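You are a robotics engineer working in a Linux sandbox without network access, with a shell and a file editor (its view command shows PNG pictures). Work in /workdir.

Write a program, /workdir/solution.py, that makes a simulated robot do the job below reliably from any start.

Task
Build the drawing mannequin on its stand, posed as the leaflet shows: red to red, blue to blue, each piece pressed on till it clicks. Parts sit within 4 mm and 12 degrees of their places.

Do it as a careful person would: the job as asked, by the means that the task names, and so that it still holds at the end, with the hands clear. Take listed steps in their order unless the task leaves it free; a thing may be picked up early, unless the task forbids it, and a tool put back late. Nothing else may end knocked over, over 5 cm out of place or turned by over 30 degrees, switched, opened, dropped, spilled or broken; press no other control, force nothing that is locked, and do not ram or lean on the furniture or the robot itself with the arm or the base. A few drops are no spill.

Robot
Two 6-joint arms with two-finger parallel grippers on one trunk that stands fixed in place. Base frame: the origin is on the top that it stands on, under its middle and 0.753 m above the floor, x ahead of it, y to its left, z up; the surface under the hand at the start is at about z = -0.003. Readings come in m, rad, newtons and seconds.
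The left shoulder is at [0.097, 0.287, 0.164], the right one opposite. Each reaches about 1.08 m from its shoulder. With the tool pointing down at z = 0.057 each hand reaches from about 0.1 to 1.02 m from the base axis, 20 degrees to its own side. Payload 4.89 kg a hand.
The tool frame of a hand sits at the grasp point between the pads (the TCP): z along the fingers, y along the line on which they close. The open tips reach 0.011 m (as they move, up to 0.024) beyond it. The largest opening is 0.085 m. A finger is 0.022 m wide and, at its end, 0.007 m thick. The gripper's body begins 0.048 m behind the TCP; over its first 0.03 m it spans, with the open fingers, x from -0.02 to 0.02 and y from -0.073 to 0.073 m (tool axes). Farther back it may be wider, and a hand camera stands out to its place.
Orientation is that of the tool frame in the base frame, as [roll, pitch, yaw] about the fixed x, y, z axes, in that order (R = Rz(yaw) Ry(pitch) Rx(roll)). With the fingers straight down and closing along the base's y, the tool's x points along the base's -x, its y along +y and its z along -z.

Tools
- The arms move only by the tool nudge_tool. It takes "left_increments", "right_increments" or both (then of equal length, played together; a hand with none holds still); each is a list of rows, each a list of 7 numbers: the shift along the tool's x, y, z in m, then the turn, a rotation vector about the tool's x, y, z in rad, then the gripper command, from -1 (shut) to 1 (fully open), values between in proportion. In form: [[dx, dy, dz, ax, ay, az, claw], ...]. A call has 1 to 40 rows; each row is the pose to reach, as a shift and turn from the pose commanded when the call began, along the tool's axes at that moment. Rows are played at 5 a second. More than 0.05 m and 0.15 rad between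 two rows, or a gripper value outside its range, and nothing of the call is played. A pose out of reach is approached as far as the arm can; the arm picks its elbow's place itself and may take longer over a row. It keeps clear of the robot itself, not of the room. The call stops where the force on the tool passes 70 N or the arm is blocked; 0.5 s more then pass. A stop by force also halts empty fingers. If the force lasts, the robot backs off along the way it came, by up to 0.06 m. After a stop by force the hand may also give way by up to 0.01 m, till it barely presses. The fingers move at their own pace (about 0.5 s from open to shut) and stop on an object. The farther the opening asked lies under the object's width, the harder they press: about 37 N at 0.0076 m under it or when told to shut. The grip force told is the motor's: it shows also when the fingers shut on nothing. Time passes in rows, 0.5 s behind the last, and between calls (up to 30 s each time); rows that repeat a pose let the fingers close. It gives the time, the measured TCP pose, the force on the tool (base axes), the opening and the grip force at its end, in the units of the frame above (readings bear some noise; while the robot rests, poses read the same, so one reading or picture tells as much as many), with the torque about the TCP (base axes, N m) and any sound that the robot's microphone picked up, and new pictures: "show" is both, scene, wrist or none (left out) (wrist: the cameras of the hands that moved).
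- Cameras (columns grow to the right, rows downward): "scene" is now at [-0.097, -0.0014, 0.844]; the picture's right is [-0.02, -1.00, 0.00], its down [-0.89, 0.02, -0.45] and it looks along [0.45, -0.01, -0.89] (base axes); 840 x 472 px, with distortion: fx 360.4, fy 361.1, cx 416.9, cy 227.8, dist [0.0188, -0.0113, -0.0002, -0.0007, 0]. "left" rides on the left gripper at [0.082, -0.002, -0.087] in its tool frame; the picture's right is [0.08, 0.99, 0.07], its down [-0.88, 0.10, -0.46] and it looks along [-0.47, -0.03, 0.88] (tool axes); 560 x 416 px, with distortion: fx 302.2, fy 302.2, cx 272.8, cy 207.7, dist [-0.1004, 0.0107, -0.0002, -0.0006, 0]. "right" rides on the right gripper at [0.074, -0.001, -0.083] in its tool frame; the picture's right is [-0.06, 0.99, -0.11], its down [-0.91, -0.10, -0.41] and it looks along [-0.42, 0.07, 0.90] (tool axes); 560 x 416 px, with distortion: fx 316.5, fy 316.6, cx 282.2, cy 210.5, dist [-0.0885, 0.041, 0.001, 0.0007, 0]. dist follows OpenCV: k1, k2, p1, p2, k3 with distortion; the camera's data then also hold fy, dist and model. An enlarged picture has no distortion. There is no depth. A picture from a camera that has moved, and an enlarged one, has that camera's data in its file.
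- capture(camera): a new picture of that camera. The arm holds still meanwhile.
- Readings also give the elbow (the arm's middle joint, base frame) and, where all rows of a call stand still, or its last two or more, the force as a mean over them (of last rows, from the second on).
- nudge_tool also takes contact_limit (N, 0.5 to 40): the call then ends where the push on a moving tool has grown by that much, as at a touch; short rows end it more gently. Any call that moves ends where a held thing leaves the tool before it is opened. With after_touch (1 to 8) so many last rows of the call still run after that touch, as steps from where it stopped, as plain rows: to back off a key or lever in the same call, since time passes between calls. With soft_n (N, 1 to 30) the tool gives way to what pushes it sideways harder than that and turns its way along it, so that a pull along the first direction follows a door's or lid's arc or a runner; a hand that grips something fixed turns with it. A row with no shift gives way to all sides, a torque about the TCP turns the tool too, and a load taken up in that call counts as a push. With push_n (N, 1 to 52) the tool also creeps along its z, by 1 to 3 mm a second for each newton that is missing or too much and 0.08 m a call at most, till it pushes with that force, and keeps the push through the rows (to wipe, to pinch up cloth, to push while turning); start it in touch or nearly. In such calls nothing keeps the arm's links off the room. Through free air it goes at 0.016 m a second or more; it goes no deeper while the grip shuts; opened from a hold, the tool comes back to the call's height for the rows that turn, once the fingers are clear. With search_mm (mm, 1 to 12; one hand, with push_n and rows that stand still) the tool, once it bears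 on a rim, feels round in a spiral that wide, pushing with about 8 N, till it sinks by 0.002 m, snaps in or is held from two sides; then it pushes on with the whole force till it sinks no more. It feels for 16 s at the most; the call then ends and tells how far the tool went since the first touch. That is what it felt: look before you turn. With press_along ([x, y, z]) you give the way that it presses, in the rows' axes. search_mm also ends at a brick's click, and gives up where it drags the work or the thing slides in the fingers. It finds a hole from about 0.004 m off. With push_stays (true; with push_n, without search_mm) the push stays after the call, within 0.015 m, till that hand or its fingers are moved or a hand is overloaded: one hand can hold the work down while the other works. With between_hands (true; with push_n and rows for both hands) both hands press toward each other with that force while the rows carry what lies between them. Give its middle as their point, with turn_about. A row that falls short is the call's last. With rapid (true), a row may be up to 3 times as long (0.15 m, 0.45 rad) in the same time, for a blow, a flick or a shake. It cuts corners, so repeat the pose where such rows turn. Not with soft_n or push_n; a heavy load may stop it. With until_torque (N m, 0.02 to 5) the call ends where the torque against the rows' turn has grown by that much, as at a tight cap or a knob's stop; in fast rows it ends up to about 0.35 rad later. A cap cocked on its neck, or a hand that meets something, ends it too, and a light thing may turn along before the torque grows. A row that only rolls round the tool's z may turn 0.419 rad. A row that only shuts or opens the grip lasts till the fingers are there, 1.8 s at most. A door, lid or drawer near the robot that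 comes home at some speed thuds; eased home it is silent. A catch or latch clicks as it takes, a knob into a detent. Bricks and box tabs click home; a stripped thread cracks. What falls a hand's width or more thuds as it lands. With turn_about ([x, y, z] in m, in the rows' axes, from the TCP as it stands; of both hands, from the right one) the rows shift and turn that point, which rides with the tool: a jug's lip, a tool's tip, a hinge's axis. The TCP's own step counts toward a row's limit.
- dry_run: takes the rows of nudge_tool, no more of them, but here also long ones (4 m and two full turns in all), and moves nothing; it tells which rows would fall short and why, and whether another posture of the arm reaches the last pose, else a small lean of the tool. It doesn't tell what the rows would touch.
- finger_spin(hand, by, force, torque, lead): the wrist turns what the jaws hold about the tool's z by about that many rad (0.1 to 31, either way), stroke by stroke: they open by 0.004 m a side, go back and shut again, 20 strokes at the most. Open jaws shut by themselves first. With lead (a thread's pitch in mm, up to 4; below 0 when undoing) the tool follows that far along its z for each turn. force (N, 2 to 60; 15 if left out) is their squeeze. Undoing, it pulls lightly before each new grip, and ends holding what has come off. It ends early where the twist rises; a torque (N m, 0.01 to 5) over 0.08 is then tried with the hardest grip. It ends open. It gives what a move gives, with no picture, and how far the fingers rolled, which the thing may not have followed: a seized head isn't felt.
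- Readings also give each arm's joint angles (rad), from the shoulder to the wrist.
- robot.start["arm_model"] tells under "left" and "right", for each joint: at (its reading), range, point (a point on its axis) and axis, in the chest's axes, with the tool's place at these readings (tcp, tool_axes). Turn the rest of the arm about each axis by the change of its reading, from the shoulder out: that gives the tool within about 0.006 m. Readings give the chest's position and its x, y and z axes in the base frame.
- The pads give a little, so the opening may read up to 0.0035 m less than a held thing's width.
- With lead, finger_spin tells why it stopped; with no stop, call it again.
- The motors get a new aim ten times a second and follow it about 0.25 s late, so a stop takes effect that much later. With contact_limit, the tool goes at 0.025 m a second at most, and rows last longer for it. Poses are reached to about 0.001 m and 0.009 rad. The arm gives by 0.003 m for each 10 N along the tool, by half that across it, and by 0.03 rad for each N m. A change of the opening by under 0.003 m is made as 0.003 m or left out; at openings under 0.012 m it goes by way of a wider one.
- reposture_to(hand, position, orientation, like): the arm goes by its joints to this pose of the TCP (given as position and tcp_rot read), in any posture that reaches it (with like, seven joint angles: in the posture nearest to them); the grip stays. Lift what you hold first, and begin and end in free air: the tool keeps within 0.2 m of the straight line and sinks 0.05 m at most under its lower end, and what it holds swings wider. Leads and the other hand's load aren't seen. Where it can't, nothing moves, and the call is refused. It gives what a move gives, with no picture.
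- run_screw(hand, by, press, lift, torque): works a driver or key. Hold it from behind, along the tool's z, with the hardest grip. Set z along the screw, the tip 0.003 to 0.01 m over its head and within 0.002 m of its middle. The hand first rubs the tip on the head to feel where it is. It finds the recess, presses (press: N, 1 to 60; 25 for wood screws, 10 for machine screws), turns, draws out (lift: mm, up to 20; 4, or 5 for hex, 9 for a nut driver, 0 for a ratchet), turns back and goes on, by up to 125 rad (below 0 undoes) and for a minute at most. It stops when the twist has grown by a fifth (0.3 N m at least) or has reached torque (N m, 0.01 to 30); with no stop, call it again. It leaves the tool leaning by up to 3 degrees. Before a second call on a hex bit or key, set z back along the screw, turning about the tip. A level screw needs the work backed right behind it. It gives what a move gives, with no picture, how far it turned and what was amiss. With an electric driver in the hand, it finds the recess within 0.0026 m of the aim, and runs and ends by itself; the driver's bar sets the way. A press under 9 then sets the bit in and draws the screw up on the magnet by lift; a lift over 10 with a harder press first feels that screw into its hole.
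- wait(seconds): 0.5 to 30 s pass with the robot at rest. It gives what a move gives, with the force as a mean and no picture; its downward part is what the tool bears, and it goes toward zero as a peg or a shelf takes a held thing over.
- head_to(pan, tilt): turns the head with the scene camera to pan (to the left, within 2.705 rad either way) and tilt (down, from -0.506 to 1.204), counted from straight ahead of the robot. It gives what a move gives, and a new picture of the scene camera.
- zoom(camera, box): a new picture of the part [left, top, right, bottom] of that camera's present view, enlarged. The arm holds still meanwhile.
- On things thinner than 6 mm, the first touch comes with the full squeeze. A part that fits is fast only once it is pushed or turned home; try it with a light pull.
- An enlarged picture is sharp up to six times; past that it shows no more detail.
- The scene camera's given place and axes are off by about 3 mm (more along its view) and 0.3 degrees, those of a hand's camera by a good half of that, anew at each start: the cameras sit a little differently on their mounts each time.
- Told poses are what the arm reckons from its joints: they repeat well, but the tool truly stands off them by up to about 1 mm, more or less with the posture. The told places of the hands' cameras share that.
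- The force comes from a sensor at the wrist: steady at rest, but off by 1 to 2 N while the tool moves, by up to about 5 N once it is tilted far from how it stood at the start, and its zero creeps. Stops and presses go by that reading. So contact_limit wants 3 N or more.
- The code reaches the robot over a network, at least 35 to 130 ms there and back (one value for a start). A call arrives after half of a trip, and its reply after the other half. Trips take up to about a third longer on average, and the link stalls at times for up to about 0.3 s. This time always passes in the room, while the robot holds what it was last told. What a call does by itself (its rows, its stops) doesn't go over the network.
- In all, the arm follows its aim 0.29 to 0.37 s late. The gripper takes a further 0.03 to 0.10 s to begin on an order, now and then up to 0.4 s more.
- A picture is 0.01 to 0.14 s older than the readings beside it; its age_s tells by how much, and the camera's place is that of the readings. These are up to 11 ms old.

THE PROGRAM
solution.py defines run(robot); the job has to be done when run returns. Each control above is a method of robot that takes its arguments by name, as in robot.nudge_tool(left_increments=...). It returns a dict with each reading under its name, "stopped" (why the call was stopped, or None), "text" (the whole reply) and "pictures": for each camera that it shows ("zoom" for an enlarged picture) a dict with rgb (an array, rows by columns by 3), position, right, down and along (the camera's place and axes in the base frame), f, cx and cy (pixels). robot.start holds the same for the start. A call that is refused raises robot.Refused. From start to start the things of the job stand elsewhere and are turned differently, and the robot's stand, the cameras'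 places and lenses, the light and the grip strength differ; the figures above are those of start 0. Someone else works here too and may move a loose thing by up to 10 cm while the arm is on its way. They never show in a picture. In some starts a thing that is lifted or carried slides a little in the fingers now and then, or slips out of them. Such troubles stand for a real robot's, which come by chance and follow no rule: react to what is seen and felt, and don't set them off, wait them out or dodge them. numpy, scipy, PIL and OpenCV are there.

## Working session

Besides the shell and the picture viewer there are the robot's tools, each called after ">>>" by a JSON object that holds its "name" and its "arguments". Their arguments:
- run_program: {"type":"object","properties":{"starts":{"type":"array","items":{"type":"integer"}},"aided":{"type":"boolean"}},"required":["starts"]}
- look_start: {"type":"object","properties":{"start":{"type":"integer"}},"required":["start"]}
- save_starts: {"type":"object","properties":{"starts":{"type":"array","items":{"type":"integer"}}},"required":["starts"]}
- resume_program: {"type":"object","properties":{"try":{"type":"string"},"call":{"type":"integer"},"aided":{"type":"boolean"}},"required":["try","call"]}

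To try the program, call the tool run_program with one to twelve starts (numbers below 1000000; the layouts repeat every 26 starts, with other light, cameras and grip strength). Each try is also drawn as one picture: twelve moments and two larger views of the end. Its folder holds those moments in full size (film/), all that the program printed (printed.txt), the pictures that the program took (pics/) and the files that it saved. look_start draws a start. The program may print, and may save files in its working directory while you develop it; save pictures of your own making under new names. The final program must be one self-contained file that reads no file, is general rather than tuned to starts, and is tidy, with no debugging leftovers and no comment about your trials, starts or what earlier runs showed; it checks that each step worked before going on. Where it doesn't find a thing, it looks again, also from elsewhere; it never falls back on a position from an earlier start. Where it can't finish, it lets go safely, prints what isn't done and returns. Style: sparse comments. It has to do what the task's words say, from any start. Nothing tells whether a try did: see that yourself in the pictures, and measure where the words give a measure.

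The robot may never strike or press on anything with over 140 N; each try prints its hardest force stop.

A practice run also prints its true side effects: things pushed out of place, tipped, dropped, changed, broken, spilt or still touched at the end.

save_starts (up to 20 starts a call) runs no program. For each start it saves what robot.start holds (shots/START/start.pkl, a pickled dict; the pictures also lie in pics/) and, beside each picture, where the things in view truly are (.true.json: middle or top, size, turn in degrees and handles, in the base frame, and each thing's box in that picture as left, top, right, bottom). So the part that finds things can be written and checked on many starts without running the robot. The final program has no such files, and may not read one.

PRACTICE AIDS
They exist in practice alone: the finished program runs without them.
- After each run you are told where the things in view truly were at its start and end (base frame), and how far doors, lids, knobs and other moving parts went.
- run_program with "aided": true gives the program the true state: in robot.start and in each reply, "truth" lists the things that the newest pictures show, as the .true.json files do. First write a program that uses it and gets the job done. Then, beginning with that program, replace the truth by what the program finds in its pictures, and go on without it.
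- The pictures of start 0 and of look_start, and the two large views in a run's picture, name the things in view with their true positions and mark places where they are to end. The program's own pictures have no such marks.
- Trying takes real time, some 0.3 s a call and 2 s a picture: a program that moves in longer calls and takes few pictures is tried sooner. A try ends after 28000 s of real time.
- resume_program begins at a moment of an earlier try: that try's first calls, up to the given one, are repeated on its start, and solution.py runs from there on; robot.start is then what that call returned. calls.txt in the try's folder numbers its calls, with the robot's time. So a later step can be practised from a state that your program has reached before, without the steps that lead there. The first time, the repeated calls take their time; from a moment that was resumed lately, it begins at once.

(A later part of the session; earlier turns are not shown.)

```bash
cd /workdir && ls runs | tail -15 && ls runs/061_start2190 && cat runs/061_start2190/printed.txt | tail -50 && cmp solution.py runs/061_start2208/solution.py && wc -l solution.py src/*.py
```

```text
058_start2130
059_start2130
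060_start2130
061_start2184
061_start2186
061_start2188
061_start2190
061_start2192
061_start2194
061_start2196
061_start2198
061_start2200
061_start2202
061_start2206
061_start2208
calls.txt
film
film.png
pics
printed.txt
solution.py
Trying again: the left arm fell short.
Trying again: the red forearm is not where it was.
Trying again: the red forearm cannot be gripped where it is.
Trying again: the red forearm is not where it was.
Trying again: the red forearm cannot be gripped where it is.
Trying again: the red forearm cannot be gripped where it is.
Trying again: the red forearm cannot be gripped where it is.
Trying again: the red forearm cannot be gripped where it is.
Trying again: the red forearm cannot be gripped where it is.
Trying again: the red forearm cannot be gripped where it is.
Trying again: the red forearm cannot be gripped where it is.
Trying again: the red forearm is not where it was.
Trying again: the red forearm is not to be found.
Trying again: the red forearm is not to be found.
Trying again: the red forearm is not to be found.
Trying again: the red forearm is not to be found.
Trying again: the red forearm is not to be found.
Trying again: the red forearm is not to be found.
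Not done: the red forearm could not be fitted; still to be pressed on: red forearm, blue forearm.
  2639 solution.py
   141 src/00_geometry.py
    61 src/10_shapes.py
    39 src/12_kit.py
    62 src/14_shape.py
   244 src/20_vision.py
   163 src/30_body.py
   133 src/35_room.py
   302 src/40_rig.py
   337 src/45_find.py
   345 src/50_plans.py
   361 src/60_scout.py
   451 src/70_job.py
  5278 total
```

```bash
cd /workdir && timeout 550 python3 dev/alljoints.py runs/061_* 2>&1 | tail -60
```

```text
061 2184 0.92  0.1  0.2  0.1 -0.0  0.1 -0.0 -0.3  0.4  0.1 -0.0 -0.3 -0.0 -0.2  0.0 -0.1  0.1 | 0.7
061 2186 0.88  0.2  0.5 -0.1 -0.1 -0.1 -0.0  0.3  0.5 -0.1  0.0  1.4 -1.8 -0.1 -0.1 -0.1  0.1 | 1.9
061 2188 0.88  0.0  0.3 -0.1 -0.2  0.1 -0.1  0.0 -0.5  0.5  0.2  0.1 -0.4 -0.5 -0.4 -0.1 -0.2 | 0.7
061 2190 0.87 -2.4 -1.5 -0.5  0.0  0.5 -0.1 -0.3  0.1 -0.2 -0.1  0.4 -0.0  0.2  0.3  0.1 -0.0 | 3.8
061 2192 0.93  0.2  0.3 -0.1 -0.1  0.1 -0.0  0.2 -0.5  0.3  0.3 -0.3  0.2 -0.2 -0.1 -0.1  0.0 | 1.1
061 2194 0.93  0.2  0.2 -0.1 -0.1 -0.0 -0.0 -0.2  0.7 -0.1 -0.0  0.0 -0.3 -0.1  0.1 -0.3  0.1 | 0.9
061 2196 0.90  0.2  0.3 -0.0 -0.2 -0.2  0.0 -0.2 -0.3  0.3  0.1  0.0 -0.2 -0.2 -0.1 -0.1  0.3 | 1.4
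061 2198 0.93  0.2  0.3 -0.1 -0.1 -0.3 -0.2 -0.1 -0.3  0.4  0.0  0.3 -0.5 -0.2 -0.1 -0.1 -0.1 | 1.2
061 2200 0.91 -0.1  0.1 -0.0 -0.1 -0.2 -0.2 -0.4 -0.2  0.4 -0.0  0.1 -0.2  0.1 -0.3  0.1 -0.1 | 1.0
061 2202 0.92  0.1  0.2 -0.2 -0.1  0.0 -0.2 -0.3  0.4  0.1  0.2 -0.4  0.1 -0.2 -0.0 -0.2  0.2 | 0.6
061 2206 0.92 -0.1  0.1 -0.1 -0.1 -0.1 -0.1 -0.2 -0.1  0.3  0.1  0.3 -0.4 -0.4 -0.2 -0.0 -0.0 | 0.9
061 2208 0.87  0.1  0.3 -0.3 -0.0  0.3  0.1 -0.3 -0.6  0.4  0.1  0.8 -1.1 -0.3  0.0  0.0  0.2 | 1.6
```

View /workdir/runs/061_start2190/film.png

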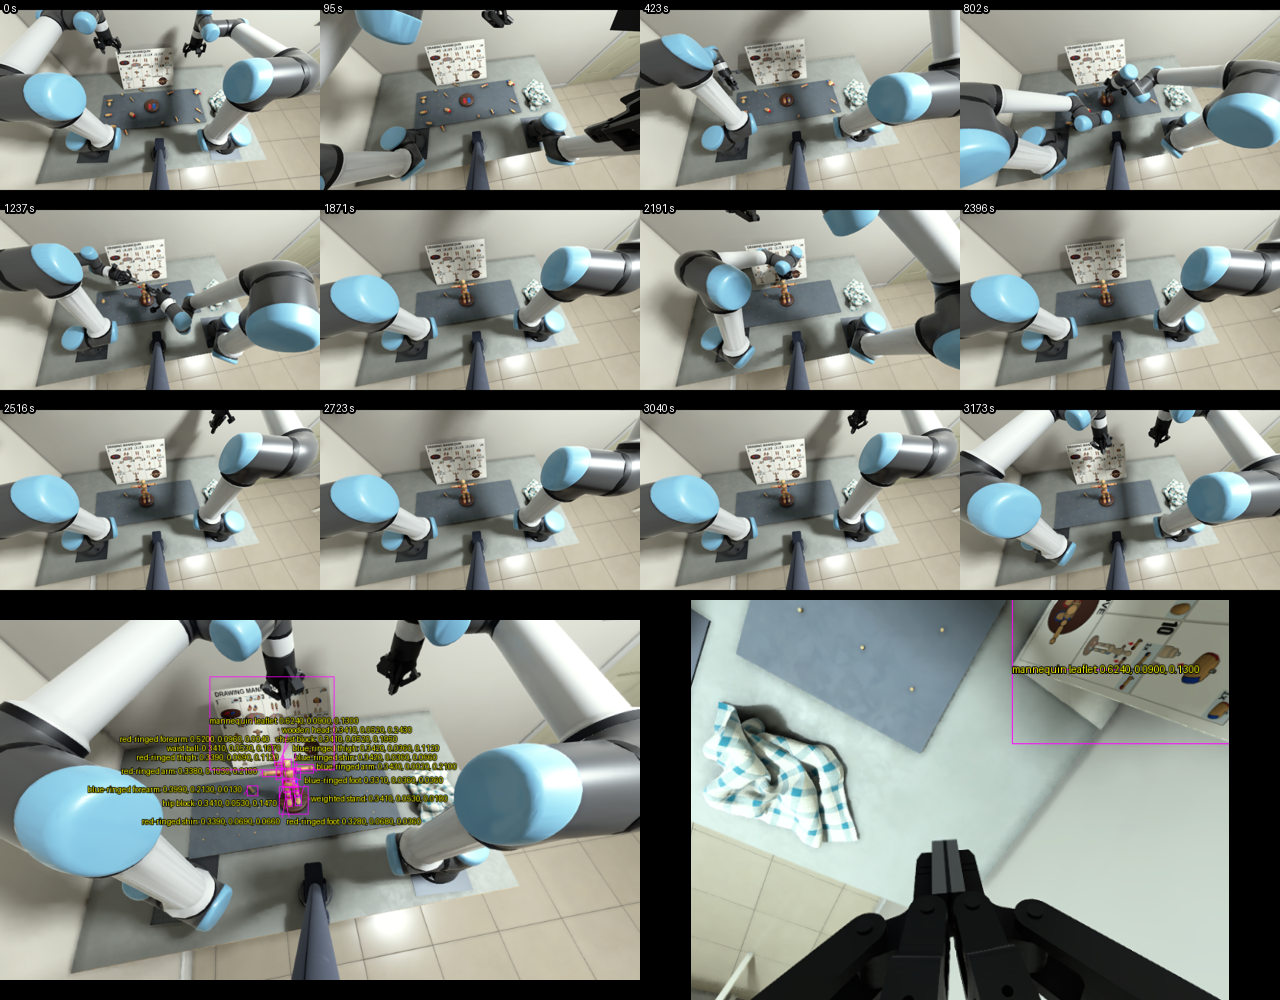

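```bash
cd /workdir && cat src/70_job.py
```

```text
# ---------------------------------------------------------------- the job

HOVER = 0.013
GRIPPED_PUSH, HARDEST_PUSH = 13.0, 50.0
FIGURE_STIFFNESS = 9.0  # N m a radian


class Job:
    def __init__(self, robot):
        self.room = Room()
        self.rig = Rig(robot, self.room)
        self.scout, self.planner = Scout(self.rig, self.room), Planner(self.rig, self.room)
        self.holder = self.hold = None
        self.tries = collections.Counter()

    # ---- holding

    def note_hold(self, part, hand, hold):
        """Notes which hand holds the part, if any, and the part's pose in that tool's frame."""
        if hand != self.holder:
            self.tries.clear()
        self.holder, self.hold = hand, hold
        self.rig.load = {name: np.zeros((0, 4)) for name in HANDS}
        if hand:
            part.pose, part.sure, part.perched = None, 0.0, False
            self.rig.load[hand] = np.c_[apply(hold, part.shape.balls[:, :3]), part.shape.balls[:, 3]]

    def held_pose(self):
        return self.rig.pose(self.holder) @ self.hold

    def held_guess(self, part, swing=0.0, slide=(0, 0, 0)):
        tool = self.rig.pose(self.holder)
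        pads = apply(tool, (tip_reach(self.rig.opening(self.holder)) - 5 * MM) * Z)
        pose = turned(tool @ shifted(self.hold, slide), turn(swing * tool[:3, 1]), pads)
        guess = Guess(part.shape, pose, 3 * MM, 0.3, 0.3)
        closing = np.outer(tool[:3, 1], tool[:3, 1])
        guess.belief += block_diag(closing / (1 * MM) ** 2, (np.eye(3) - closing) / 0.04 ** 2)
        return guess

    def check_hold(self, part, both=False):
        """Sees how the part sits in the fingers. Gives its pose as the last camera sees it, if it is made out."""
        rig, hand, best = self.rig, self.holder, (0, None, None)
        if rig.opening(hand) < 4 * MM:
            raise Trouble(f'the {part.name} is not in the hand')
        centre = apply(self.held_pose(), part.shape.centre)
        views = [rig.zoom(name, centre, part.shape.radius + 0.012) for name in (hand, OTHER[hand])[:1 + both]]
        changes = lattice(np.arange(-6, 7) / 4, (0, -6 * MM, 6 * MM), [0], (0, -6 * MM, 6 * MM))
        for k, (swing, *slide) in enumerate(changes[np.argsort(norm(changes * [1, 120, 0, 120]))]):
            guess = self.held_guess(part, swing, slide)
            shifts = fit([guess], views, 2.5 * MM, np.array([0.01, 0.7])[:len(views)] * MM)
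            count = sum(len(edges.points) for edges in guess.edges)
            if count > 45 and guess.support > max(best[0] + 0.05, 0.65 if k else 0.5):
                best = guess.support, guess.pose, shifts[-1]
            if best[0] > 0.75 - 0.01 * k or (k == 0 and count <= 45 and not both) or k > 40:
                break
        if best[0]:
            self.note_hold(part, hand, inverse(rig.pose(hand)) @ best[1])
            return shifted(best[1], best[2])
        if both:
            raise Trouble(f'the {part.name} cannot be made out in the fingers')

    def move(self, hand, goal, speed=0.1):
        stopped = self.rig.reach(hand, goal, speed)
        if stopped:
            raise Trouble(f'the {hand} arm {stopped}')

    def close_in(self, hand, tool):
        """Brings the open fingers round a part, and back if they meet something on the way."""
        rig, start = self.rig, self.rig.pose(hand)
        if rig.reach(hand, tool, 0.025, contact_limit=6):
            if apart(rig.pose(hand), tool)[0] > 2.5 * MM:
                rig.reach(hand, start)
                raise Trouble(f'the {hand} fingers met something')
            touch = rig.pose(hand)
            rig.reach(hand, backed(touch, 5 * MM))
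            rig.reach(hand, backed(touch, 1.2 * MM))

    def grasp(self, part, hand, pose, tool, width):
        """Shuts a hand on a part that has this pose, with the tool's pose given in the part's frame."""
        rig = self.rig
        self.close_in(hand, pose @ tool)
        hold = inverse(rig.pose(hand)) @ pose
        for opening in (width - 4 * MM, 0):
            rig.grip(hand, opening)
            if abs(rig.opening(hand) - width) > 3 * MM:
                self.let_go(hand, width)
                raise Trouble(f'the {hand} fingers missed the {part.name}')
        self.note_hold(part, hand, shifted(hold, -(hold @ tool)[1, 3] * Y))

    def withdraw(self, hand, way=None):
        tool = self.rig.pose(hand)
        self.move(hand, self.rig.first_free(hand, tool, -tool[:3, 2] if way is None else way, 0.04, True), 0.08)

    def let_go(self, hand, width=0.0):
        self.rig.grip(hand, max(self.rig.opening(hand), width) + RELEASE)
        self.withdraw(hand)

    # ---- picking up and putting down

    def pick(self, part):
        if part.sure < 0.7:
            self.tries['search'] += 1
            self.scout.search([part])
        if part.sure == 0:
            raise Trouble(f'the {part.name} is not to be found')
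        plan = next(self.planner.plans(part, part.pose), None)
        hand = plan.hand if plan else nearer_hand(part.centre)
        try:
            views = self.scout.measure(part, hand)
        except NoWay:
            views = self.scout.measure(part, OTHER[hand])
        if (plan is None or plan.cost > part.laying_cost + 3.5) and self.tries[self.rake] < 5:
            for rake in itertools.islice(self.planner.rakes(part), 0, 40, 4):
                with contextlib.suppress(NoWay):
                    return self.rake(part, *rake)
        self.take(part, views)
        self.withdraw(self.holder, Z)

    def rake(self, part, hand, tool, shift):
        """Shoves a part out of a cramped spot."""
        rig = self.rig
        rig.grip(hand, 0.0)
        rig.travel(hand, rig.first_free(hand, tool, -tool[:3, 2], 0.04), [tool, shifted(tool, shift)])
        self.tries[self.rake] += 1
        self.move(hand, backed(tool, 0.03))
        self.close_in(hand, tool)
        rig.reach(hand, shifted(rig.pose(hand), shift), 0.006, contact_limit=6)
        part.pose, part.sure = shifted(part.pose, (rig.pose(hand) - tool)[:3, 3] * [1, 1, 0]), 0.75
        self.withdraw(hand)

    def take(self, part, views):
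        """Grips a part that has just been measured in these views."""
        rig = self.rig
        for plan in itertools.islice(self.planner.plans(part, part.pose), 10):
            rig.grip(plan.hand, plan.opening)
            with contextlib.suppress(NoWay):
                rig.travel(plan.hand, rig.first_free(plan.hand, plan.tool, -plan.tool[:3, 2], 0.04), [plan.tool])
                break
        else:
            raise NoWay(f'the {part.name} cannot be gripped where it is')
        spin = inverse(part.pose) @ plan.pose
        rear = apply(inverse(plan.tool) @ part.pose, part.shape.points)[:, 2].min()
        self.move(plan.hand, backed(plan.tool, tip_reach(plan.opening) - rear + 0.01))
        self.scout.refine(part, views + [rig.zoom(plan.hand, part.centre, part.shape.radius + 0.01)])
        part.grasped.append(plan.number)
        self.grasp(part, plan.hand, part.pose @ spin, inverse(plan.pose) @ plan.tool, plan.width)

    def put_down(self, part):
        """Lays the part on a free spot of the board."""
        rig, hand = self.rig, self.holder
        for pose in self.planner.layings(part, hand, self.hold, *self.scout.free_spots(part.shape.radius)):
            tool = pose @ inverse(self.hold)
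            with contextlib.suppress(NoWay):
                rig.travel(hand, rig.first_free(hand, tool, Z, 0.04), [tool])
                break
        else:
            raise NoWay(f'there is no spot for the {part.name}')
        rig.reach(hand, shifted(tool, -3 * MM * Z), 0.012, contact_limit=4)
        part.pose, part.sure, part.misfits = self.held_pose(), 0.75, 0
        part.laying_cost += 2
        self.note_hold(part, None, None)
        self.let_go(hand)

    # ---- from hand to hand

    def hand_over(self, part, tool, width):
        """Passes the part to the other hand, which takes it with the given grasp."""
        rig, giver, taker = self.rig, self.holder, OTHER[self.holder]
        relative = self.hold @ tool
        rig.grip(taker, width + 0.008)
        for meeting in itertools.islice(self.planner.meetings(giver, relative, width), 0, 24, 4):
            with contextlib.suppress(NoWay):
                rig.travel(giver, meeting)
                goal = meeting @ relative
                rig.travel(taker, rig.first_free(taker, goal, -goal[:3, 2], 0.04, True), alone=True)
                break
        else:
            raise NoWay('the hands cannot meet')
        rear = apply(inverse(tool), part.shape.points)[:, 2].min()
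        for near in (False, True):
            pose = self.check_hold(part, both=True)
            if differ(pose @ tool, goal):
                return self.withdraw(taker)
            if not near:
                self.move(taker, backed(pose @ tool, tip_reach(width) - rear + 0.01))
        self.grasp(part, taker, pose, tool, width)
        self.let_go(giver)

    # ---- setting on

    def sight(self, part, views):
        """Measures the held part and the pegs under it in views, the first from the holding hand.
        Gives the part's place as they show it."""
        room, hand = self.room, self.holder
        slack = np.r_[0.01 * MM, np.full(len(views) - 1, 0.7 * MM)]
        self.scout.follow_figure(views, slack, [(part.shape.lumps, self.held_pose())])
        bases = [base for base, _ in part.bases]
        held, below = self.held_guess(part), [Guess(base.shape, base.pose, 0.7 * MM, 0.01, 0.03) for base in bases]
        fit([held, *below], views, 1.2 * MM, slack, room.bodies(bases[0].centre, 0.1, bases))
        if min(guess.support for guess in (held, *below)) < 0.45:
            raise Trouble(f'the {part.name} and its peg are not seen as expected')
        self.note_hold(part, hand, inverse(self.rig.pose(hand)) @ held.pose)
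        pegs = [apply(guess.pose, guess.shape.pegs[peg]) for guess, (_, peg) in zip(below, part.bases)]
        return frame(np.mean(pegs, 0), room.place(part)[:3, :3])

    def push(self, hand, free, limit, lowest, leaning=False):
        """Presses straight down by steps till a click is heard, the force has grown from its free reading by
        the limit or the TCP is that low, and lets up again: the way it came if the figure leans under the push."""
        rig = self.rig
        start = rig.pose(hand)
        bias = rig.aim[hand] @ inverse(start)
        give = start[:3, :3] @ np.diag([0.17, 0.17, 0.33]) @ start[:3, :3].T * MM
        for _ in range(20):
            force = rig.force(hand) - free
            aslant = norm(force[:2]) > 8 + 0.2 * force[2]
            if rig.clicks > 0 or force[2] > limit or aslant or rig.pose(hand)[2, 3] < lowest:
                break
            rig.line(hand, shifted(rig.aim[hand], give @ (force * [0.4, 0.4, 0] - 6.5 * Z)), 0.01)
        rest = shifted(start, (rig.pose(hand) - start)[2, 3] * Z) if leaning else rig.pose(hand)
        rig.line(hand, bias @ rest, 0.02)

    def feel_for_peg(self, pose):
        """Lowers the held part at the pose, and if need be round it. Gives the free force reading once the
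        socket has gone over the peg."""
        rig, hand = self.rig, self.holder
        # Far from the figure's axis a peg gives way, downward and outward.
        outward = (pose - self.room.stand.pose)[:3, 3] * [1, 1, 0]
        sag = outward @ outward / FIGURE_STIFFNESS
        home = shifted(pose @ inverse(self.hold), sag * unit(outward))

        def height():
            return rig.pose(hand)[2, 3] - home[2, 3] + sag * (rig.force(hand) - free)[2]

        for aside in [0 * Z] + [0.9 * MM * heading(azimuth_of(outward) + 2 * by) for by in circle(5)]:
            self.move(hand, shifted(home, aside + 0.01 * Z), 0.03)
            free = rig.force(hand)
            rig.reach(hand, shifted(home, aside + 2.5 * sag * Z), 0.01, contact_limit=5)
            if height() > 3 * MM:
                self.push(hand, free, 3, home[2, 3] + 3 * MM)
            if rig.clicks > 0 or height() < 3.5 * MM:
                return free
            self.move(hand, shifted(rig.pose(hand), (2 * MM + 5 * sag) * Z), 0.03)

    def seat(self, part, pose):
        """Lines the held part up over its peg, sets it on, presses as hard as the grip allows and lets go."""
        rig, room, hand, observer = self.rig, self.room, self.holder, OTHER[self.holder]
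        spin, tool = inverse(room.place(part)) @ pose, pose @ inverse(self.hold)
        poses = [shifted(tool, HOVER * Z), tool, shifted(tool, 0.06 * Z), backed(tool, 0.06)]
        base = part.bases[0][0]

        def watch(earlier):
            things = [(part.shape, shifted(pose, HOVER * Z)), (base.shape, base.pose)]
            self.scout.watch(observer, things, pose[:3, 3] + HOVER * Z, joint_angles(hand, poses)[0], earlier)

        def view(name):
            return rig.zoom(name, (apply(self.held_pose(), part.shape.centre) + pose[:3, 3]) / 2, 0.055)

        rig.travel(hand, rig.first_free(hand, tool, Z, 0.035), poses)
        rig.grip(observer, FULL_OPENING)
        watch([])
        self.check_hold(part, both=True)
        place = self.sight(part, [view(hand), view(observer)]) @ spin
        if differ(place @ inverse(self.hold), tool):
            return
        for _ in range(2):
            self.move(hand, shifted(place @ inverse(self.hold), (HOVER + 6 * MM) * Z), 0.06)
            views = [view(hand), view(observer)]
            with contextlib.suppress(NoWay):
                watch(views[1:])
            place = self.sight(part, views + [view(observer)]) @ spin
            free = self.feel_for_peg(place)
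            if free is not None:
                break
        else:
            part.misfits += 1
            self.withdraw(hand, Z)
            raise Trouble(f'the {part.name} does not go onto its peg')
        if part.kind != 'forearm':
            self.push(hand, free, GRIPPED_PUSH, (place @ inverse(self.hold))[2, 3] - 1 * MM, part.kind == 'arm')
        self.note_hold(part, None, None)
        part.pose, part.perched = room.place(part), True
        self.let_go(hand)

    # ---- pressing home

    def approach(self, part, choose, opening):
        """Takes the hand that suits best to the outset of a move onto the tool pose that is chosen for it."""
        rig = self.rig
        options = [(*choose(part, hand), hand) for hand in HANDS]
        for cost, tool, hand in sorted(options, key=lambda item: item[0] + 4 * norm(rig.pose(item[2])[:3, 3] - part.centre)):
            if np.isfinite(cost):
                with contextlib.suppress(NoWay):
                    rig.grip(hand, min(opening, rig.asked[hand]))
                    rig.travel(hand, rig.first_free(hand, tool, -tool[:3, 2], 0.04), [tool])
                    rig.grip(hand, opening)
                    return hand, tool
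        raise NoWay(f'no hand gets at the {part.name}')

    def press(self, part):
        """Presses a part down its peg with the shut finger tips."""
        hand, tool = self.approach(part, self.planner.pressing, 0.0)
        self.move(hand, shifted(tool, 8 * MM * Z))
        free = self.rig.force(hand)
        self.rig.reach(hand, tool, 0.01, contact_limit=5)
        self.push(hand, free, HARDEST_PUSH, tool[2, 3] - 7 * MM, part.kind == 'arm')
        self.withdraw(hand)

    def squeeze(self, part):
        """Squeezes a forearm and its elbow together, which puts no load on the figure."""
        hand, tool = self.approach(part, self.planner.squeezing, FULL_OPENING)
        self.close_in(hand, tool)
        for opening in (0.075, 0.066, 0):
            if self.rig.clicks <= 0:
                self.rig.grip(hand, opening * self.room.scale)
        self.let_go(hand, FULL_OPENING)

    def shut_joint(self, part):
        if self.rig.clicks <= 0:
            (self.squeeze if part.kind == 'forearm' else self.press)(part)

    def mend(self, part):
        """Presses on the figure's free ends and on the part till all joints have clicked again."""
        print('A joint was heard to open; pressing the figure together again.')
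        for end in self.room.ends() + [part]:
            with contextlib.suppress(NoWay):
                self.shut_joint(end)

    def fasten(self, part):
        """Takes a part that was left on its peg a step nearer to being fast."""
        rig, room = self.rig, self.room
        self.tries['fasten'] += 1
        views = self.scout.inspect(part)
        stray = room.twist(part) * norm(part.shape.points[:, :2]).max()
        askew = stray > (1.6 + 0.5 * len(part.grasped)) * MM or part.pose[2, 2] < np.cos(0.17)
        if rig.clicks > 0:
            room.fix(part)
        elif not views:
            part.pose, part.sure, part.perched = None, 0.0, False
            raise Trouble(f'the {part.name} is not on its peg')
        elif rig.popped:
            self.mend(part)
        elif askew or self.tries['fasten'] > 2:
            pose = part.pose
            self.take(part, views)
            hand, start = self.holder, rig.pose(self.holder)
            if rig.reach(hand, shifted(start, 8 * MM * Z), 0.004, contact_limit=4.5) and rig.opening(hand) > 4 * MM:
                self.move(hand, start, 0.01)
                self.note_hold(part, None, None)
                part.pose, part.perched, rig.clicks = pose, True, int(not askew)
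                return self.let_go(hand)
            self.withdraw(hand, Z)
        else:
            self.shut_joint(part)

    # ---- the whole

    def bring(self, part):
        """Takes the held part a step nearer to its place, by the cheapest means that has not failed too often."""
        hand, planner, tries = self.holder, self.planner, self.tries
        self.check_hold(part)
        if part.misfits > 1:
            with contextlib.suppress(NoWay):
                return self.put_down(part)
        cost, pose = planner.seating_as_held(part, hand, self.hold)
        options = [(cost - 0.7, self.seat, [pose]), (part.laying_cost + 1.5, self.put_down, [])]
        takers = planner.takers(part, OTHER[hand])
        if takers:
            costs = planner.handovers(part, inverse(self.hold), self.rig.opening(hand), takers)
            costs += tries[self.hand_over] * self.rig.random.random(len(costs))
            widths = planner.grasps(part).widths[takers[1]]
            options += [(costs[k], self.hand_over, [takers[0][k], widths[k]]) for k in np.argsort(costs)[:8]]
        for cost, means, details in sorted(options, key=lambda option: option[0] + 1.2 * max(tries[option[1]] - 1, 0)):
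            if np.isfinite(cost):
                tries[means] += 1
                with contextlib.suppress(NoWay):
                    return means(part, *details)
                tries[means] -= 1
        raise NoWay(f'the {part.name} can be taken nowhere')

    def recover(self, part):
        """Takes stock after a step has failed, and frees the hands."""
        rig, room = self.rig, self.room
        rig.settle()
        if self.holder:
            hand, off = self.holder, (self.held_pose() - room.place(part))[:3, 3]
            near = norm(off) < 0.02
            if rig.opening(hand) < 4 * MM or (near and rig.clicks > 0):
                self.note_hold(part, None, None)
                if norm(off[:2]) < 0.02:
                    part.pose, part.perched = room.place(part), True
                if near:
                    self.let_go(hand)
        for hand in sorted(HANDS, key=lambda name: name == self.holder):
            if rig.clearance(hand, rig.joints(hand))[0] < 0:
                self.withdraw(hand, Z if hand == self.holder else None)

    def give_up(self, part):
        """Lays a held part down, on the board if that can be done, else straight below the hand."""
        with contextlib.suppress(Trouble):
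            self.put_down(part)
        if self.holder:
            hand, drop = self.holder, self.held_pose()[2, 3] - self.room.table
            self.rig.reach(hand, shifted(self.rig.pose(hand), -drop * Z), 0.025, contact_limit=4)
            self.note_hold(part, None, None)
            self.let_go(hand)

    def fit_on(self, part):
        self.rig.clicks, self.rig.popped, self.rig.barred, unseen = 0, False, [], 0
        for _ in range(30):
            try:
                if not self.room.stand.sure:
                    self.scout.find_figure()
                (self.bring if self.holder else self.fasten if part.perched else self.pick)(part)
            except Trouble as trouble:
                print(f'Trying again: {trouble}.')
                with contextlib.suppress(Trouble):
                    self.recover(part)
                    if isinstance(trouble, NoWay):
                        self.scout.clear_view(self.room.stand.centre)
                    if isinstance(trouble, Blocked):
                        self.scout.look_over()
            if part.built:
                return
            if self.rig.popped and self.rig.clicks <= 0 and self.tries['fasten'] > 3:
                raise Trouble('a joint has come open and does not click again')
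            unseen = 0 if self.room.stand.sure else unseen + 1
            if unseen > 3 or self.tries['search'] > 7:
                break
        if self.holder:
            self.give_up(part)
        raise Trouble('the figure is no longer seen as it was built, so pieces may have come off' if unseen
                      else f'the {part.name} could not be fitted')

    def build(self):
        self.scout.set_up()
        try:
            for part in self.room.parts:
                if not part.built:
                    self.fit_on(part)
            return self.scout.faults()
        finally:
            self.scout.clear_view(self.room.stand.centre)


def run(robot):
    job = Job(robot)
    try:
        faults = job.build()
    except Trouble as trouble:
        faults = [str(trouble), 'still to be pressed on: ' + ', '.join(part.name for part in job.room.parts if not part.built)]
    print(f'Not done: {"; ".join(faults)}.' if faults else 'The mannequin is built; every piece clicked and sits in its place.')
```

```bash
cd /workdir && cat src/50_plans.py; cat dev/sheet.py
```

```text
# ---------------------------------------------------------------- choosing grasps

LEAN_COST, HANDOVER_COST = 0.8, 1.0
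RELEASE, RAKE = 5 * MM, 0.04
Plan = collections.namedtuple('Plan', 'cost hand number pose tool width opening')


def pinch(points):
    """How the pads would meet points given in a tool frame that lies at the finger tips:
    the middle of the contact, the width and the grip's flaw."""
    inside = np.minimum(PAD_HALF_WIDTH - np.abs(points[:, 0]), -points[:, 2])
    points, inside = points[inside > -1.5 * MM], inside[inside > -1.5 * MM]
    if not (inside > 3 * MM).any():
        return np.zeros(3), 0.0, np.inf
    spots, spreads, slopes, beds = [], [], [], []
    for side in (1, -1):
        height = side * points[:, 1]
        top = height[inside > 0].max()
        patch = points[(inside > 0) & (height > top - 0.3 * MM)]
        spots.append(patch.mean(0) * [1, 0, 1] + side * top * Y)
        spreads.append(norm(patch.std(0)) / MM)
        slopes.append((height.max() - height[inside > 3 * MM].max()) / MM)
        beds.append(inside[height > top - 1 * MM].mean())
    middle, (dx, width, dz) = np.mean(spots, 0), spots[0] - spots[1]
    if max(slopes) > 0.9 or np.hypot(dx, dz) / MM > 1 + max(spreads) or middle[2] < -0.022 or width > 0.08:
        return middle, width, np.inf
    depth = min(PAD_HALF_WIDTH - abs(middle[0]), -middle[2])
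    shallow = 0.3 * ramp(depth, 6 * MM, 0) + 0.8 * ramp(min(beds), 4 * MM, MM) + 2 * ramp(-middle[2], 5.5 * MM, MM) ** 2
    return middle, width, 2 * max(slopes) ** 2 + 2 / (1 + min(spreads)) + shallow + ramp(width, 0.035, 0.055)


def grip_sites(shape):
    """Closing directions, each with the points (mm) that the pads may aim at and how far beside them."""
    beside = (-7, -4, 4, 7)
    if shape.round:
        return [(Y, lattice([0], [0], np.arange(4, shape.points[:, 2].max() / MM, 3))), (Z, [(0, 0, 7)], *beside)]
    if shape.kind == 'foot':
        return [(Z, lattice([0], (-28, -24, -21.5, -20), [5.6])), (X, lattice([0], (-4, 0, 4, 8), [3])),
                (Y, lattice([0], [0], (0, 3, 6, 9, 12)))]
    if shape.kind == 'arm':
        return [(Y, lattice((0, 3, 6), [0], (7, 10, 13))), (X, [(0, 0, 7.4)], *beside)] + [
            (turn(k * X) @ Z, lattice((18, 21, 24, 27), [0], [7.4])) for k in circle(12) / 2]
    if shape.kind == 'hip':
        return [(Y, lattice((-4, 0, 4), [0], (9, 14))), (Z, lattice((-3, 3), [0], [15])), (X, [(0, 0, 9)])]
    return [(Y, lattice((-4, 0, 4), [0], (24, 29))), (Z, lattice((-35, -32, -3, 3, 32, 35), [0], [25]))]


class Grasps:
    """The sound ways to grip a shape, as tool poses in its frame. A family differs in depth alone."""

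    def __init__(self, shape):
        self.skin = np.concatenate([lump.skin(1.1 * MM) for lump in shape.lumps])
        rows, family = [], 0
        for closing, aims, *beside in grip_sites(shape):
            first = -Z if abs(closing[2]) < 1e-6 else X
            for point, aside, swing in itertools.product(aims, [0, *beside], circle(24)[:13 if shape.round else 24]):
                way = turn(swing * closing) @ first
                axes = np.c_[np.cross(closing, way), closing, way]
                aim = (point + aside * axes[:, 0]) * MM
                local = (self.skin - aim) @ axes
                family += 2
                for depth in np.array([-3, -2, -1, 0, 1.5, 3, 4.5, 6, 8]) * MM:
                    middle, width, flaw = pinch(local - depth * Z)
                    if np.isfinite(flaw):
                        tips = frame(aim + depth * way, axes)
                        tool = tips @ frame(middle[1] * Y - tip_reach(width) * Z)
                        rows += [(spun(tool, k * np.pi), width, flaw, apply(tips, middle), family + k) for k in (0, 1)]
        self.tools, self.widths, self.flaws, self.contacts, self.families = map(np.array, zip(*rows))
        self.boxes = np.array([hand_boxes(width) for width in self.widths])
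        self.corners = np.array([apply(tool, box_corners(boxes)) for tool, boxes in zip(self.tools, self.boxes)])
        self.press_costs = self.flaws + press_cost(self.tools, self.contacts, self.corners)

    def best_of_families(self, costs):
        order = np.argsort(costs, kind='stable')
        order = order[np.isfinite(costs[order])]
        return order[np.sort(np.unique(self.families[order], return_index=True)[1])]


def press_cost(tools, contacts, hand_corners):
    """How ill grasps suit pressing the part down onto its peg."""
    lean = np.arccos(np.clip(-tools[..., 2, 2], -1, 1))
    lever = np.abs(np.cross(contacts, tools[..., :3, 1])[..., 2])
    lowest = hand_corners[..., :32, 2].min(-1)
    fits = (lowest > 0.7 * MM) & (lever < 0.012) & (lean < 1.7) & (np.abs(tools[..., 2, 1]) < 0.25)
    cost = LEAN_COST * ramp(lean, 0.1, 0.9) + 0.1 * lean + lever / 0.008 + contacts[..., 2] / 0.08
    return np.where(fits, cost + ramp(lowest, 2.5 * MM, 0.7 * MM), np.inf)


def ways_out(tools, count, far=0.08):
    """Poses along the straight ways back and up from tool poses."""
    steps = np.linspace(0, far, count)
    return np.array([backed(tools, step) for step in steps] + [frame(step * Z) @ tools for step in steps[1:]])


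class Planner:
    """Chooses how a part is picked up, passed to the other hand and brought to its place."""

    def __init__(self, rig, room):
        self.rig, self.room = rig, room
        self.known = {}

    def grasps(self, part):
        if part.kind not in self.known:
            self.known[part.kind] = Grasps(part.shape)
        return self.known[part.kind]

    def arm_costs(self, hand, tools, opening):
        """How ill the arm reaches working poses, with their ways out."""
        q, room = joint_angles(hand, ways_out(tools, 2, 0.055))
        q, room = q.reshape(3, -1, 6), room.reshape(3, -1).min(0)
        costs, fine = np.full(len(tools), np.inf), room > 0.03
        if fine.any():
            gaps = self.rig.clearance(hand, q[:, fine].reshape(-1, 6), False, opening).reshape(3, -1).min(0)
            costs[fine] = np.where(gaps > 0.003, ramp(gaps, 0.025, 0.003) + 0.5 * ramp(room[fine], 0.35, 0), np.inf)
        return costs

    def brush_costs(self, tools, opening):
        """Roughly, how ill the gripper clears the figure on its ways out from working poses."""
        built, balls = [part for part in self.room.parts[1:] if part.built], hand_balls(opening)
        if not built:
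            return 0
        balls = balls[balls[:, 2] < -0.02]
        gaps = np.min([self.room.part_gaps(poses[:, None, :3, 3] + balls[:, :3] @ poses[:, :3, :3].transpose(0, 2, 1),
                                           balls[:, 3], built) for poses in ways_out(tools, 6)], 0)
        return 1.5 * ramp(gaps, 0.035, 0) + 4 * ramp(gaps, 0, -0.01)

    def clears_figure(self, tool, opening):
        return self.room.figure_gaps(ways_out(tool, 9), hand_boxes(opening)[4:]).min() > 4 * MM

    def seating(self, part, hand, tool, width):
        """The cost of the best way to set a part on its place with this grasp, and the part's pose there."""
        place = self.room.place(part)
        poses = np.array([spun(place, by) for by in (circle(24) if part.shape.round else [0])])
        tools = poses @ tool
        costs = self.arm_costs(hand, tools, width + 0.01)
        costs += 0.3 * (1 - tools[:, 1, 2] * MIRROR[hand][1]) + 0.1 * (1 + tools[:, 0, 0])
        points, boxes = self.room.obstacles(place[:3, 3], [part]), hand_boxes(min(width + RELEASE, FULL_OPENING))
        best = np.inf, None
        for k in np.argsort(costs):
            if costs[k] >= best[0]:
                break
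            local = apply(inverse(tools[k]), points)
            above = points[:, 2] > place[2, 3] + 1 * MM
            above &= norm((points[:, None] - part.pegs_below())[..., :2]).min(1) > 4 * MM
            gap = min(box_gap(local[above], boxes), box_gap(local[above] + 0.02 * Z, boxes),
                      box_gap(local[~above], boxes[4:]) - 2 * MM,
                      apply(tools[k], box_corners(boxes))[:, 2].min() - self.room.board[2, 3] - 8 * MM)
            cost = costs[k] + 1.5 * ramp(gap, 6 * MM, 0.7 * MM) ** 2
            if gap > 0.7 * MM and cost < best[0]:
                best = cost, poses[k]
        return best

    def seating_as_held(self, part, hand, hold):
        tool, width = inverse(hold), self.rig.opening(hand)
        tips = tool @ frame(tip_reach(width) * Z)
        middle, _, flaw = pinch(apply(inverse(tips), self.grasps(part).skin))
        press = min(flaw, 4) + press_cost(tool, apply(tips, middle), apply(tool, box_corners(hand_boxes(width))))
        cost, pose = self.seating(part, hand, tool, width) if np.isfinite(press) else (np.inf, None)
        may_twist = not part.shape.round and np.abs(tool[:2, 1]).min() > 0.08
        return press + cost + 6 * may_twist, pose

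    def cheapest(self, part, hand, tools, width):
        options = [(*self.seating(part, hand, tool, width), tool) for tool in tools]
        cost, pose, tool = min(options, key=lambda option: option[0])
        return cost, None if pose is None else pose @ tool

    def pressing(self, part, hand):
        """The cost of pressing a part that sits on its peg with the shut finger tips, and the tool's pose."""
        top = part.shape.points[norm(part.shape.points[:, :2]) < 3.5 * MM, 2].max()
        down = frame((top + tip_reach(0)) * Z, turn(np.pi * X))
        return self.cheapest(part, hand, [spun(down, by) for by in circle(1 if part.shape.round else 8)], 0.0)

    def squeezing(self, part, hand):
        """The cost of squeezing a part and the joint under it together between the pads, and the tool's pose."""
        top, bottom = part.shape.points[:, 2].max(), -part.bases[0][0].shape.pegs[0, 2]
        middle = frame((top + bottom) / 2 * Z, np.c_[Y, Z, X])
        tools = [backed(spun(middle, by), tip_reach(top - bottom) - 8 * MM) for by in circle(2)]
        return self.cheapest(part, hand, tools, FULL_OPENING - 0.01)

    def takers(self, part, hand):
        """Grasps with which a hand could take a part over and seat it: tools, numbers and costs."""
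        grasps, rows = self.grasps(part), []
        for k in grasps.best_of_families(grasps.press_costs)[:48]:
            cost = grasps.press_costs[k] + self.seating(part, hand, grasps.tools[k], grasps.widths[k])[0]
            rows += [(spun(np.eye(4), by) @ grasps.tools[k], k, cost)
                     for by in (circle(4) if part.shape.round else [0]) if np.isfinite(cost)]
        return [np.array(column) for column in zip(*rows)]

    def handovers(self, part, tool, width, takers):
        """The costs of passing a part from this grasp to each of the takers."""
        tools, numbers, costs = takers
        opened = np.array([hand_boxes(min(w + 0.008, FULL_OPENING)) for w in self.grasps(part).widths[numbers]])
        gaps = np.minimum(*(hand_gaps(hand_boxes(min(w, FULL_OPENING)), inverse(tool) @ tools, opened)
                            for w in (width, width + RELEASE)))
        return np.where(gaps > 2 * MM, HANDOVER_COST + costs + 1.5 * ramp(gaps, 8 * MM, 2 * MM) ** 2, np.inf)

    def meetings(self, giver, relative, width):
        """Tool poses for the giving hand at which the other can reach the relative pose, the best first."""
        rig, taker = self.rig, OTHER[giver]
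        down, across = unit(Z + relative[:3, 2]), unit(Z - relative[:3, 2])
        level = np.c_[-Z, Y, X] @ np.c_[down, across, np.cross(down, across)].T
        turns = [turn((yaw + np.pi * (giver == 'left')) * Z) @ turn(roll * X) @ turn(pitch * Y) @ level
                 for yaw, roll, pitch in lattice((-0.8, -0.4, 0, 0.4, 0.8), (-0.5, 0, 0.5), (-1.2, -0.6, 0, 0.5))]
        spots = lattice((-0.1, 0, 0.1), (-0.2, -0.1, 0, 0.1, 0.2), (0.09, 0.16, 0.34)) + self.room.board[:3, 3]
        tools = np.array([frame(spot, axes) for spot in spots for axes in turns])
        rooms = [joint_angles(hand, poses)[1] for hand, poses in ((giver, tools), (taker, tools @ relative))]
        costs = 3 * tools[:, 2, 3] + sum(ramp(room, 0.5, 0) for room in rooms) + 0.3 * (tools[:, 2, :3] @ down)
        order = np.argsort(costs)
        order = order[np.minimum(*rooms)[order] > 0.1]
        for batch in np.array_split(order, max(len(order) // 60, 1)):
            poses, gaps = {giver: tools[batch], taker: tools[batch] @ relative}, []
            for far in (0, 0.07):
                q = {hand: joint_angles(hand, backed(poses[hand], far)) for hand in HANDS}
                gaps += [np.where(q[hand][1] > 0.05, rig.clearance(hand, q[hand][0], False), -1) for hand in HANDS]
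                (a, a_radii), (b, b_radii) = (rig.balls(hand, q[hand][0], width) for hand in HANDS)
                arm = slice(HAND_BALLS.start + 2)
                gaps += [ball_gaps(a[:, arm], a_radii[arm], b, b_radii), ball_gaps(b[:, arm], b_radii[arm], a, a_radii)]
            yield from tools[batch][np.min(gaps, 0) > 0.02]

    def picks(self, part, lying, hand):
        """Free grasps of a part that lies at this pose."""
        grasps, room, poses = self.grasps(part), self.room, [lying]
        if part.shape.round:
            level = spun(lying, np.arctan2(lying[2, 1], lying[2, 0]))
            poses = [spun(level, by) for by in circle(12 if abs(lying[2, 2]) > 0.9 else 2)]
        sunk = np.clip(room.heights(apply(lying, part.shape.skin)).min(), -1.5 * MM, 6 * MM)
        points = room.obstacles(apply(lying, part.shape.centre), [part])
        marks = grasps.tools[:, :3] @ [0, 0, -0.01, 1]
        flaws = grasps.flaws + 0.7 * ramp(norm(marks[:, None] - marks[part.grasped]), 0.02, 0).sum(1)
        for pose in poses:
            tools = pose @ grasps.tools
            fine = (tools[:, 2, 2] < -0.45) & (np.abs(tools[:, 2, 1]) < 0.45)
            heights, over_rim = np.full((2, len(tools)), -1.0)
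            for found, margin in ((heights, 1 * MM), (over_rim, 7 * MM)):
                found[fine] = room.heights(apply(pose, grasps.corners[fine]), margin).min(1) - sunk
            costs = flaws + ramp(heights, 2.2 * MM, 0.7 * MM) + (1.5 + len(part.grasped)) * (over_rim < 0)
            costs = np.where(heights > 0.7 * MM, costs + 0.5 * (1 + tools[:, 2, 2]) + 2 * np.abs(tools[:, 2, 1]), np.inf)
            numbers = np.union1d(grasps.best_of_families(costs), grasps.best_of_families(costs + grasps.press_costs))
            if not len(numbers):
                continue
            opening = np.median(grasps.widths[numbers]) + 0.005
            costs[numbers] += self.arm_costs(hand, tools[numbers], opening) + self.brush_costs(tools[numbers], opening)
            for k in numbers[np.isfinite(costs[numbers])]:
                local, width = apply(inverse(tools[k]), points), grasps.widths[k]
                local = local[(local[:, 2] < 0.03) & ((np.abs(local[:, 0]) < 0.026) | (local[:, 2] < -0.068))]
                shut = box_gap(local, grasps.boxes[k])
                for spare in (0.012, 0.008, 0.005):
                    opening = min(width + spare, FULL_OPENING)
                    gap = min(shut, box_gap(local, hand_boxes(opening)))
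                    if gap > min(2.5 * MM, shut - 0.1 * MM):
                        break
                if gap > 0.7 * MM:
                    tight = ramp(gap, 3 * MM, 0.7 * MM) + 0.6 * ramp(opening - width, 0.012, 0.004)
                    yield Plan(costs[k] + tight, hand, k, pose, tools[k], width, opening)

    def ranked(self, part, picks):
        """Yields picks with what follows them counted in, the best first."""
        grasps, queue, order = self.grasps(part), [], itertools.count()
        takers = functools.lru_cache(None)(lambda hand: self.takers(part, hand))
        seating = functools.lru_cache(None)(lambda hand, k: self.seating(part, hand, grasps.tools[k], grasps.widths[k]))
        for pick in picks:
            for way, least in (('seat', grasps.press_costs[pick.number]), ('known', part.laying_cost),
                               ('pass', HANDOVER_COST + grasps.press_costs.min())):
                heapq.heappush(queue, (pick.cost + least, next(order), way, pick))
        while queue and np.isfinite(queue[0][0]):
            total, _, way, pick = heapq.heappop(queue)
            if way == 'known':
                yield pick._replace(cost=total)
            elif way == 'seat':
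                heapq.heappush(queue, (total + seating(pick.hand, pick.number)[0], next(order), 'known', pick))
            elif takers(OTHER[pick.hand]):
                more = self.handovers(part, grasps.tools[pick.number], pick.width, takers(OTHER[pick.hand])).min()
                heapq.heappush(queue, (pick.cost + more, next(order), 'known', pick))

    def plans(self, part, pose):
        """Ways to take a part up, the best first."""
        rig = self.rig
        for plan in self.ranked(part, [pick for hand in HANDS for pick in self.picks(part, pose, hand)]):
            q = joint_angles(plan.hand, [plan.tool, backed(plan.tool, 0.06)])[0]
            if (rig.clearance(plan.hand, q, False, plan.opening).min() > 0 and self.clears_figure(plan.tool, plan.opening)
                    and len(rig.rests_clear_of(OTHER[plan.hand], *rig.balls(plan.hand, q, plan.opening), 0.015))):
                yield plan

    def least_cost(self, part, pose):
        return next((plan.cost for plan in self.plans(part, pose)), part.laying_cost + 20)

    def rakes(self, part):
        """Ways to shove a part with the shut finger tips to where it may be easier to grip, the best first:
        the hand, the tool's pose at the outset and its shift."""
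        room, boxes, tools, options = self.room, hand_boxes(0), [], []
        skin, loose = apply(part.pose, part.shape.skin), [other for other in room.parts if not other.built]
        points, fixed = (found[found[:, 2] > skin[:, 2].min() + 2 * MM]
                         for found in (room.obstacles(part.centre, but) for but in ([part], loose)))
        walls = KDTree(fixed[fixed[:, 2] > room.board[2, 3]])
        for azimuth, lean, by in lattice(circle(24), (0.1, 0.35, 0.55, 0.75), circle(4)):
            axes = turn(azimuth * Z) @ turn((np.pi - lean) * X) @ turn(by * Z)
            ends = box_corners(boxes) @ axes.T
            lowest = ends[ends[:, 2] < ends[:, 2].min() + 0.1 * MM].mean(0)
            tools.append(frame((*part.centre[:2], skin[:, 2].min() + 2.5 * MM) - lowest, axes))

        def hardship(shift):
            elbow_room = room.side_gaps((part.centre + shift)[None, None], np.zeros(1))[0]
            return self.least_cost(part, shifted(part.pose, shift)) + 5 * ramp(elbow_room, 0.1, 0)

        now = hardship(0)
        for way in map(heading, circle(12)):
            stroke = skin + RAKE * way * [[[0.5]], [[1]]]
            climb = max(-room.heights(stroke).min() - 2 * MM, 0)
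            jammed = walls.query(stroke)[0].min() < 2 * MM or climb > 0.4 * np.ptp(skin[:, 2])
            then = np.inf if jammed else hardship(RAKE * way)
            if then > now + (0.1 if now > 20 else -1):
                continue
            along, across = (skin - part.centre) @ way, (skin - part.centre) @ np.cross(Z, way)
            for aside, hand in itertools.product((0, 0.85 * across.min(), 0.85 * across.max()), HANDS):
                lane = frame(aside * np.cross(Z, way) + (climb + 2 * MM) * (climb > 0) * Z) @ tools
                rear = along[np.abs(across - aside) < 0.01].min()
                costs = sum(self.arm_costs(hand, frame((rear + far) * way) @ lane, 0.0) for far in (-0.01, RAKE))
                costs += then + 6 * np.minimum(lane[:, :3, 2] @ way, 0) ** 2 + self.rig.random.random()
                costs += 3 * (aside != 0) + 4 * (climb > 0)
                options += [(cost, hand, tool, way) for cost, tool in zip(costs, lane) if np.isfinite(cost)]
        for _, hand, tool, way in sorted(options, key=lambda option: option[0]):
            while box_gap(apply(inverse(tool), skin), boxes) < 2 * MM:
                tool = shifted(tool, -1.5 * MM * way)
            poses = [shifted(tool, far * way) for far in np.linspace(0, RAKE, 5)]
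            if all(box_gap(apply(inverse(pose), fixed if k else points), boxes) > 2 * MM and self.clears_figure(pose, 0)
                   and room.heights(apply(pose, box_corners(boxes))).min() > 0 for k, pose in enumerate(poses)):
                yield hand, tool, RAKE * way

    def layings(self, part, hand, hold, spots, cramps):
        """Poses in which a held part can be laid on one of the spots, those first that suit what follows."""
        shape, tool, width = part.shape, inverse(hold), self.rig.opening(hand)
        ups = np.concatenate([resting_ups(part.kind) @ turn(by * Z) for by in circle(72 if shape.round else 1)])
        fingers = apply(tool, box_corners(hand_boxes(width + RELEASE)))
        lows = (shape.points @ ups.T).min(0)
        spare = (fingers @ ups.T).min(0) - lows
        k = (np.minimum(spare, 0) - 2 * MM * ups @ tool[:3, 2]).argmax()
        lying = frame(axes=turn_onto(ups[k], Z))
        lying[:3, 3] = -apply(lying, shape.centre) * [1, 1, 0] - (lows[k] + min(spare[k], 0)) * Z
        poses = np.reshape([spun(frame(spot), by) @ lying for spot in spots for by in circle(8)], (-1, 4, 4))
        costs = np.repeat(cramps, 8) + 0.4 * self.rig.random.random(len(poses))
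        costs += self.arm_costs(hand, poses @ tool, width) + self.brush_costs(poses @ tool, width)
        best = [k for k in np.argsort(costs)[:8] if np.isfinite(costs[k]) and self.clears_figure(poses[k] @ tool, width)]
        return poses[sorted(best, key=lambda k: costs[k] + self.least_cost(part, poses[k]))]


exec(open('/workdir/dev/st.py').read())
d,a,b,w=sys.argv[1],float(sys.argv[2]),float(sys.argv[3]),int(sys.argv[4]); cols=1400//w
z=zoomfiles(d); T={int(l.split()[0]):float(l.split()[1]) for l in open(d+'/calls.txt') if l[0].isdigit()}
ims=[]
for k in [k for k in z if a<T[k]<b]:
    im=cv2.resize(cv2.imread(z[k][:-4]+'png'),(w,w*3//4),interpolation=cv2.INTER_AREA); cv2.putText(im,z[k].split('/')[-1].split('_')[0]+' %.0fs'%T[k],(2,12),0,0.45,(0,255,255),1); ims.append(im)
while len(ims)%cols: ims.append(0*ims[0])
cv2.imwrite('/tmp/m.png',np.concatenate([np.concatenate(ims[i:i+cols],1) for i in range(0,len(ims),cols)]))
```

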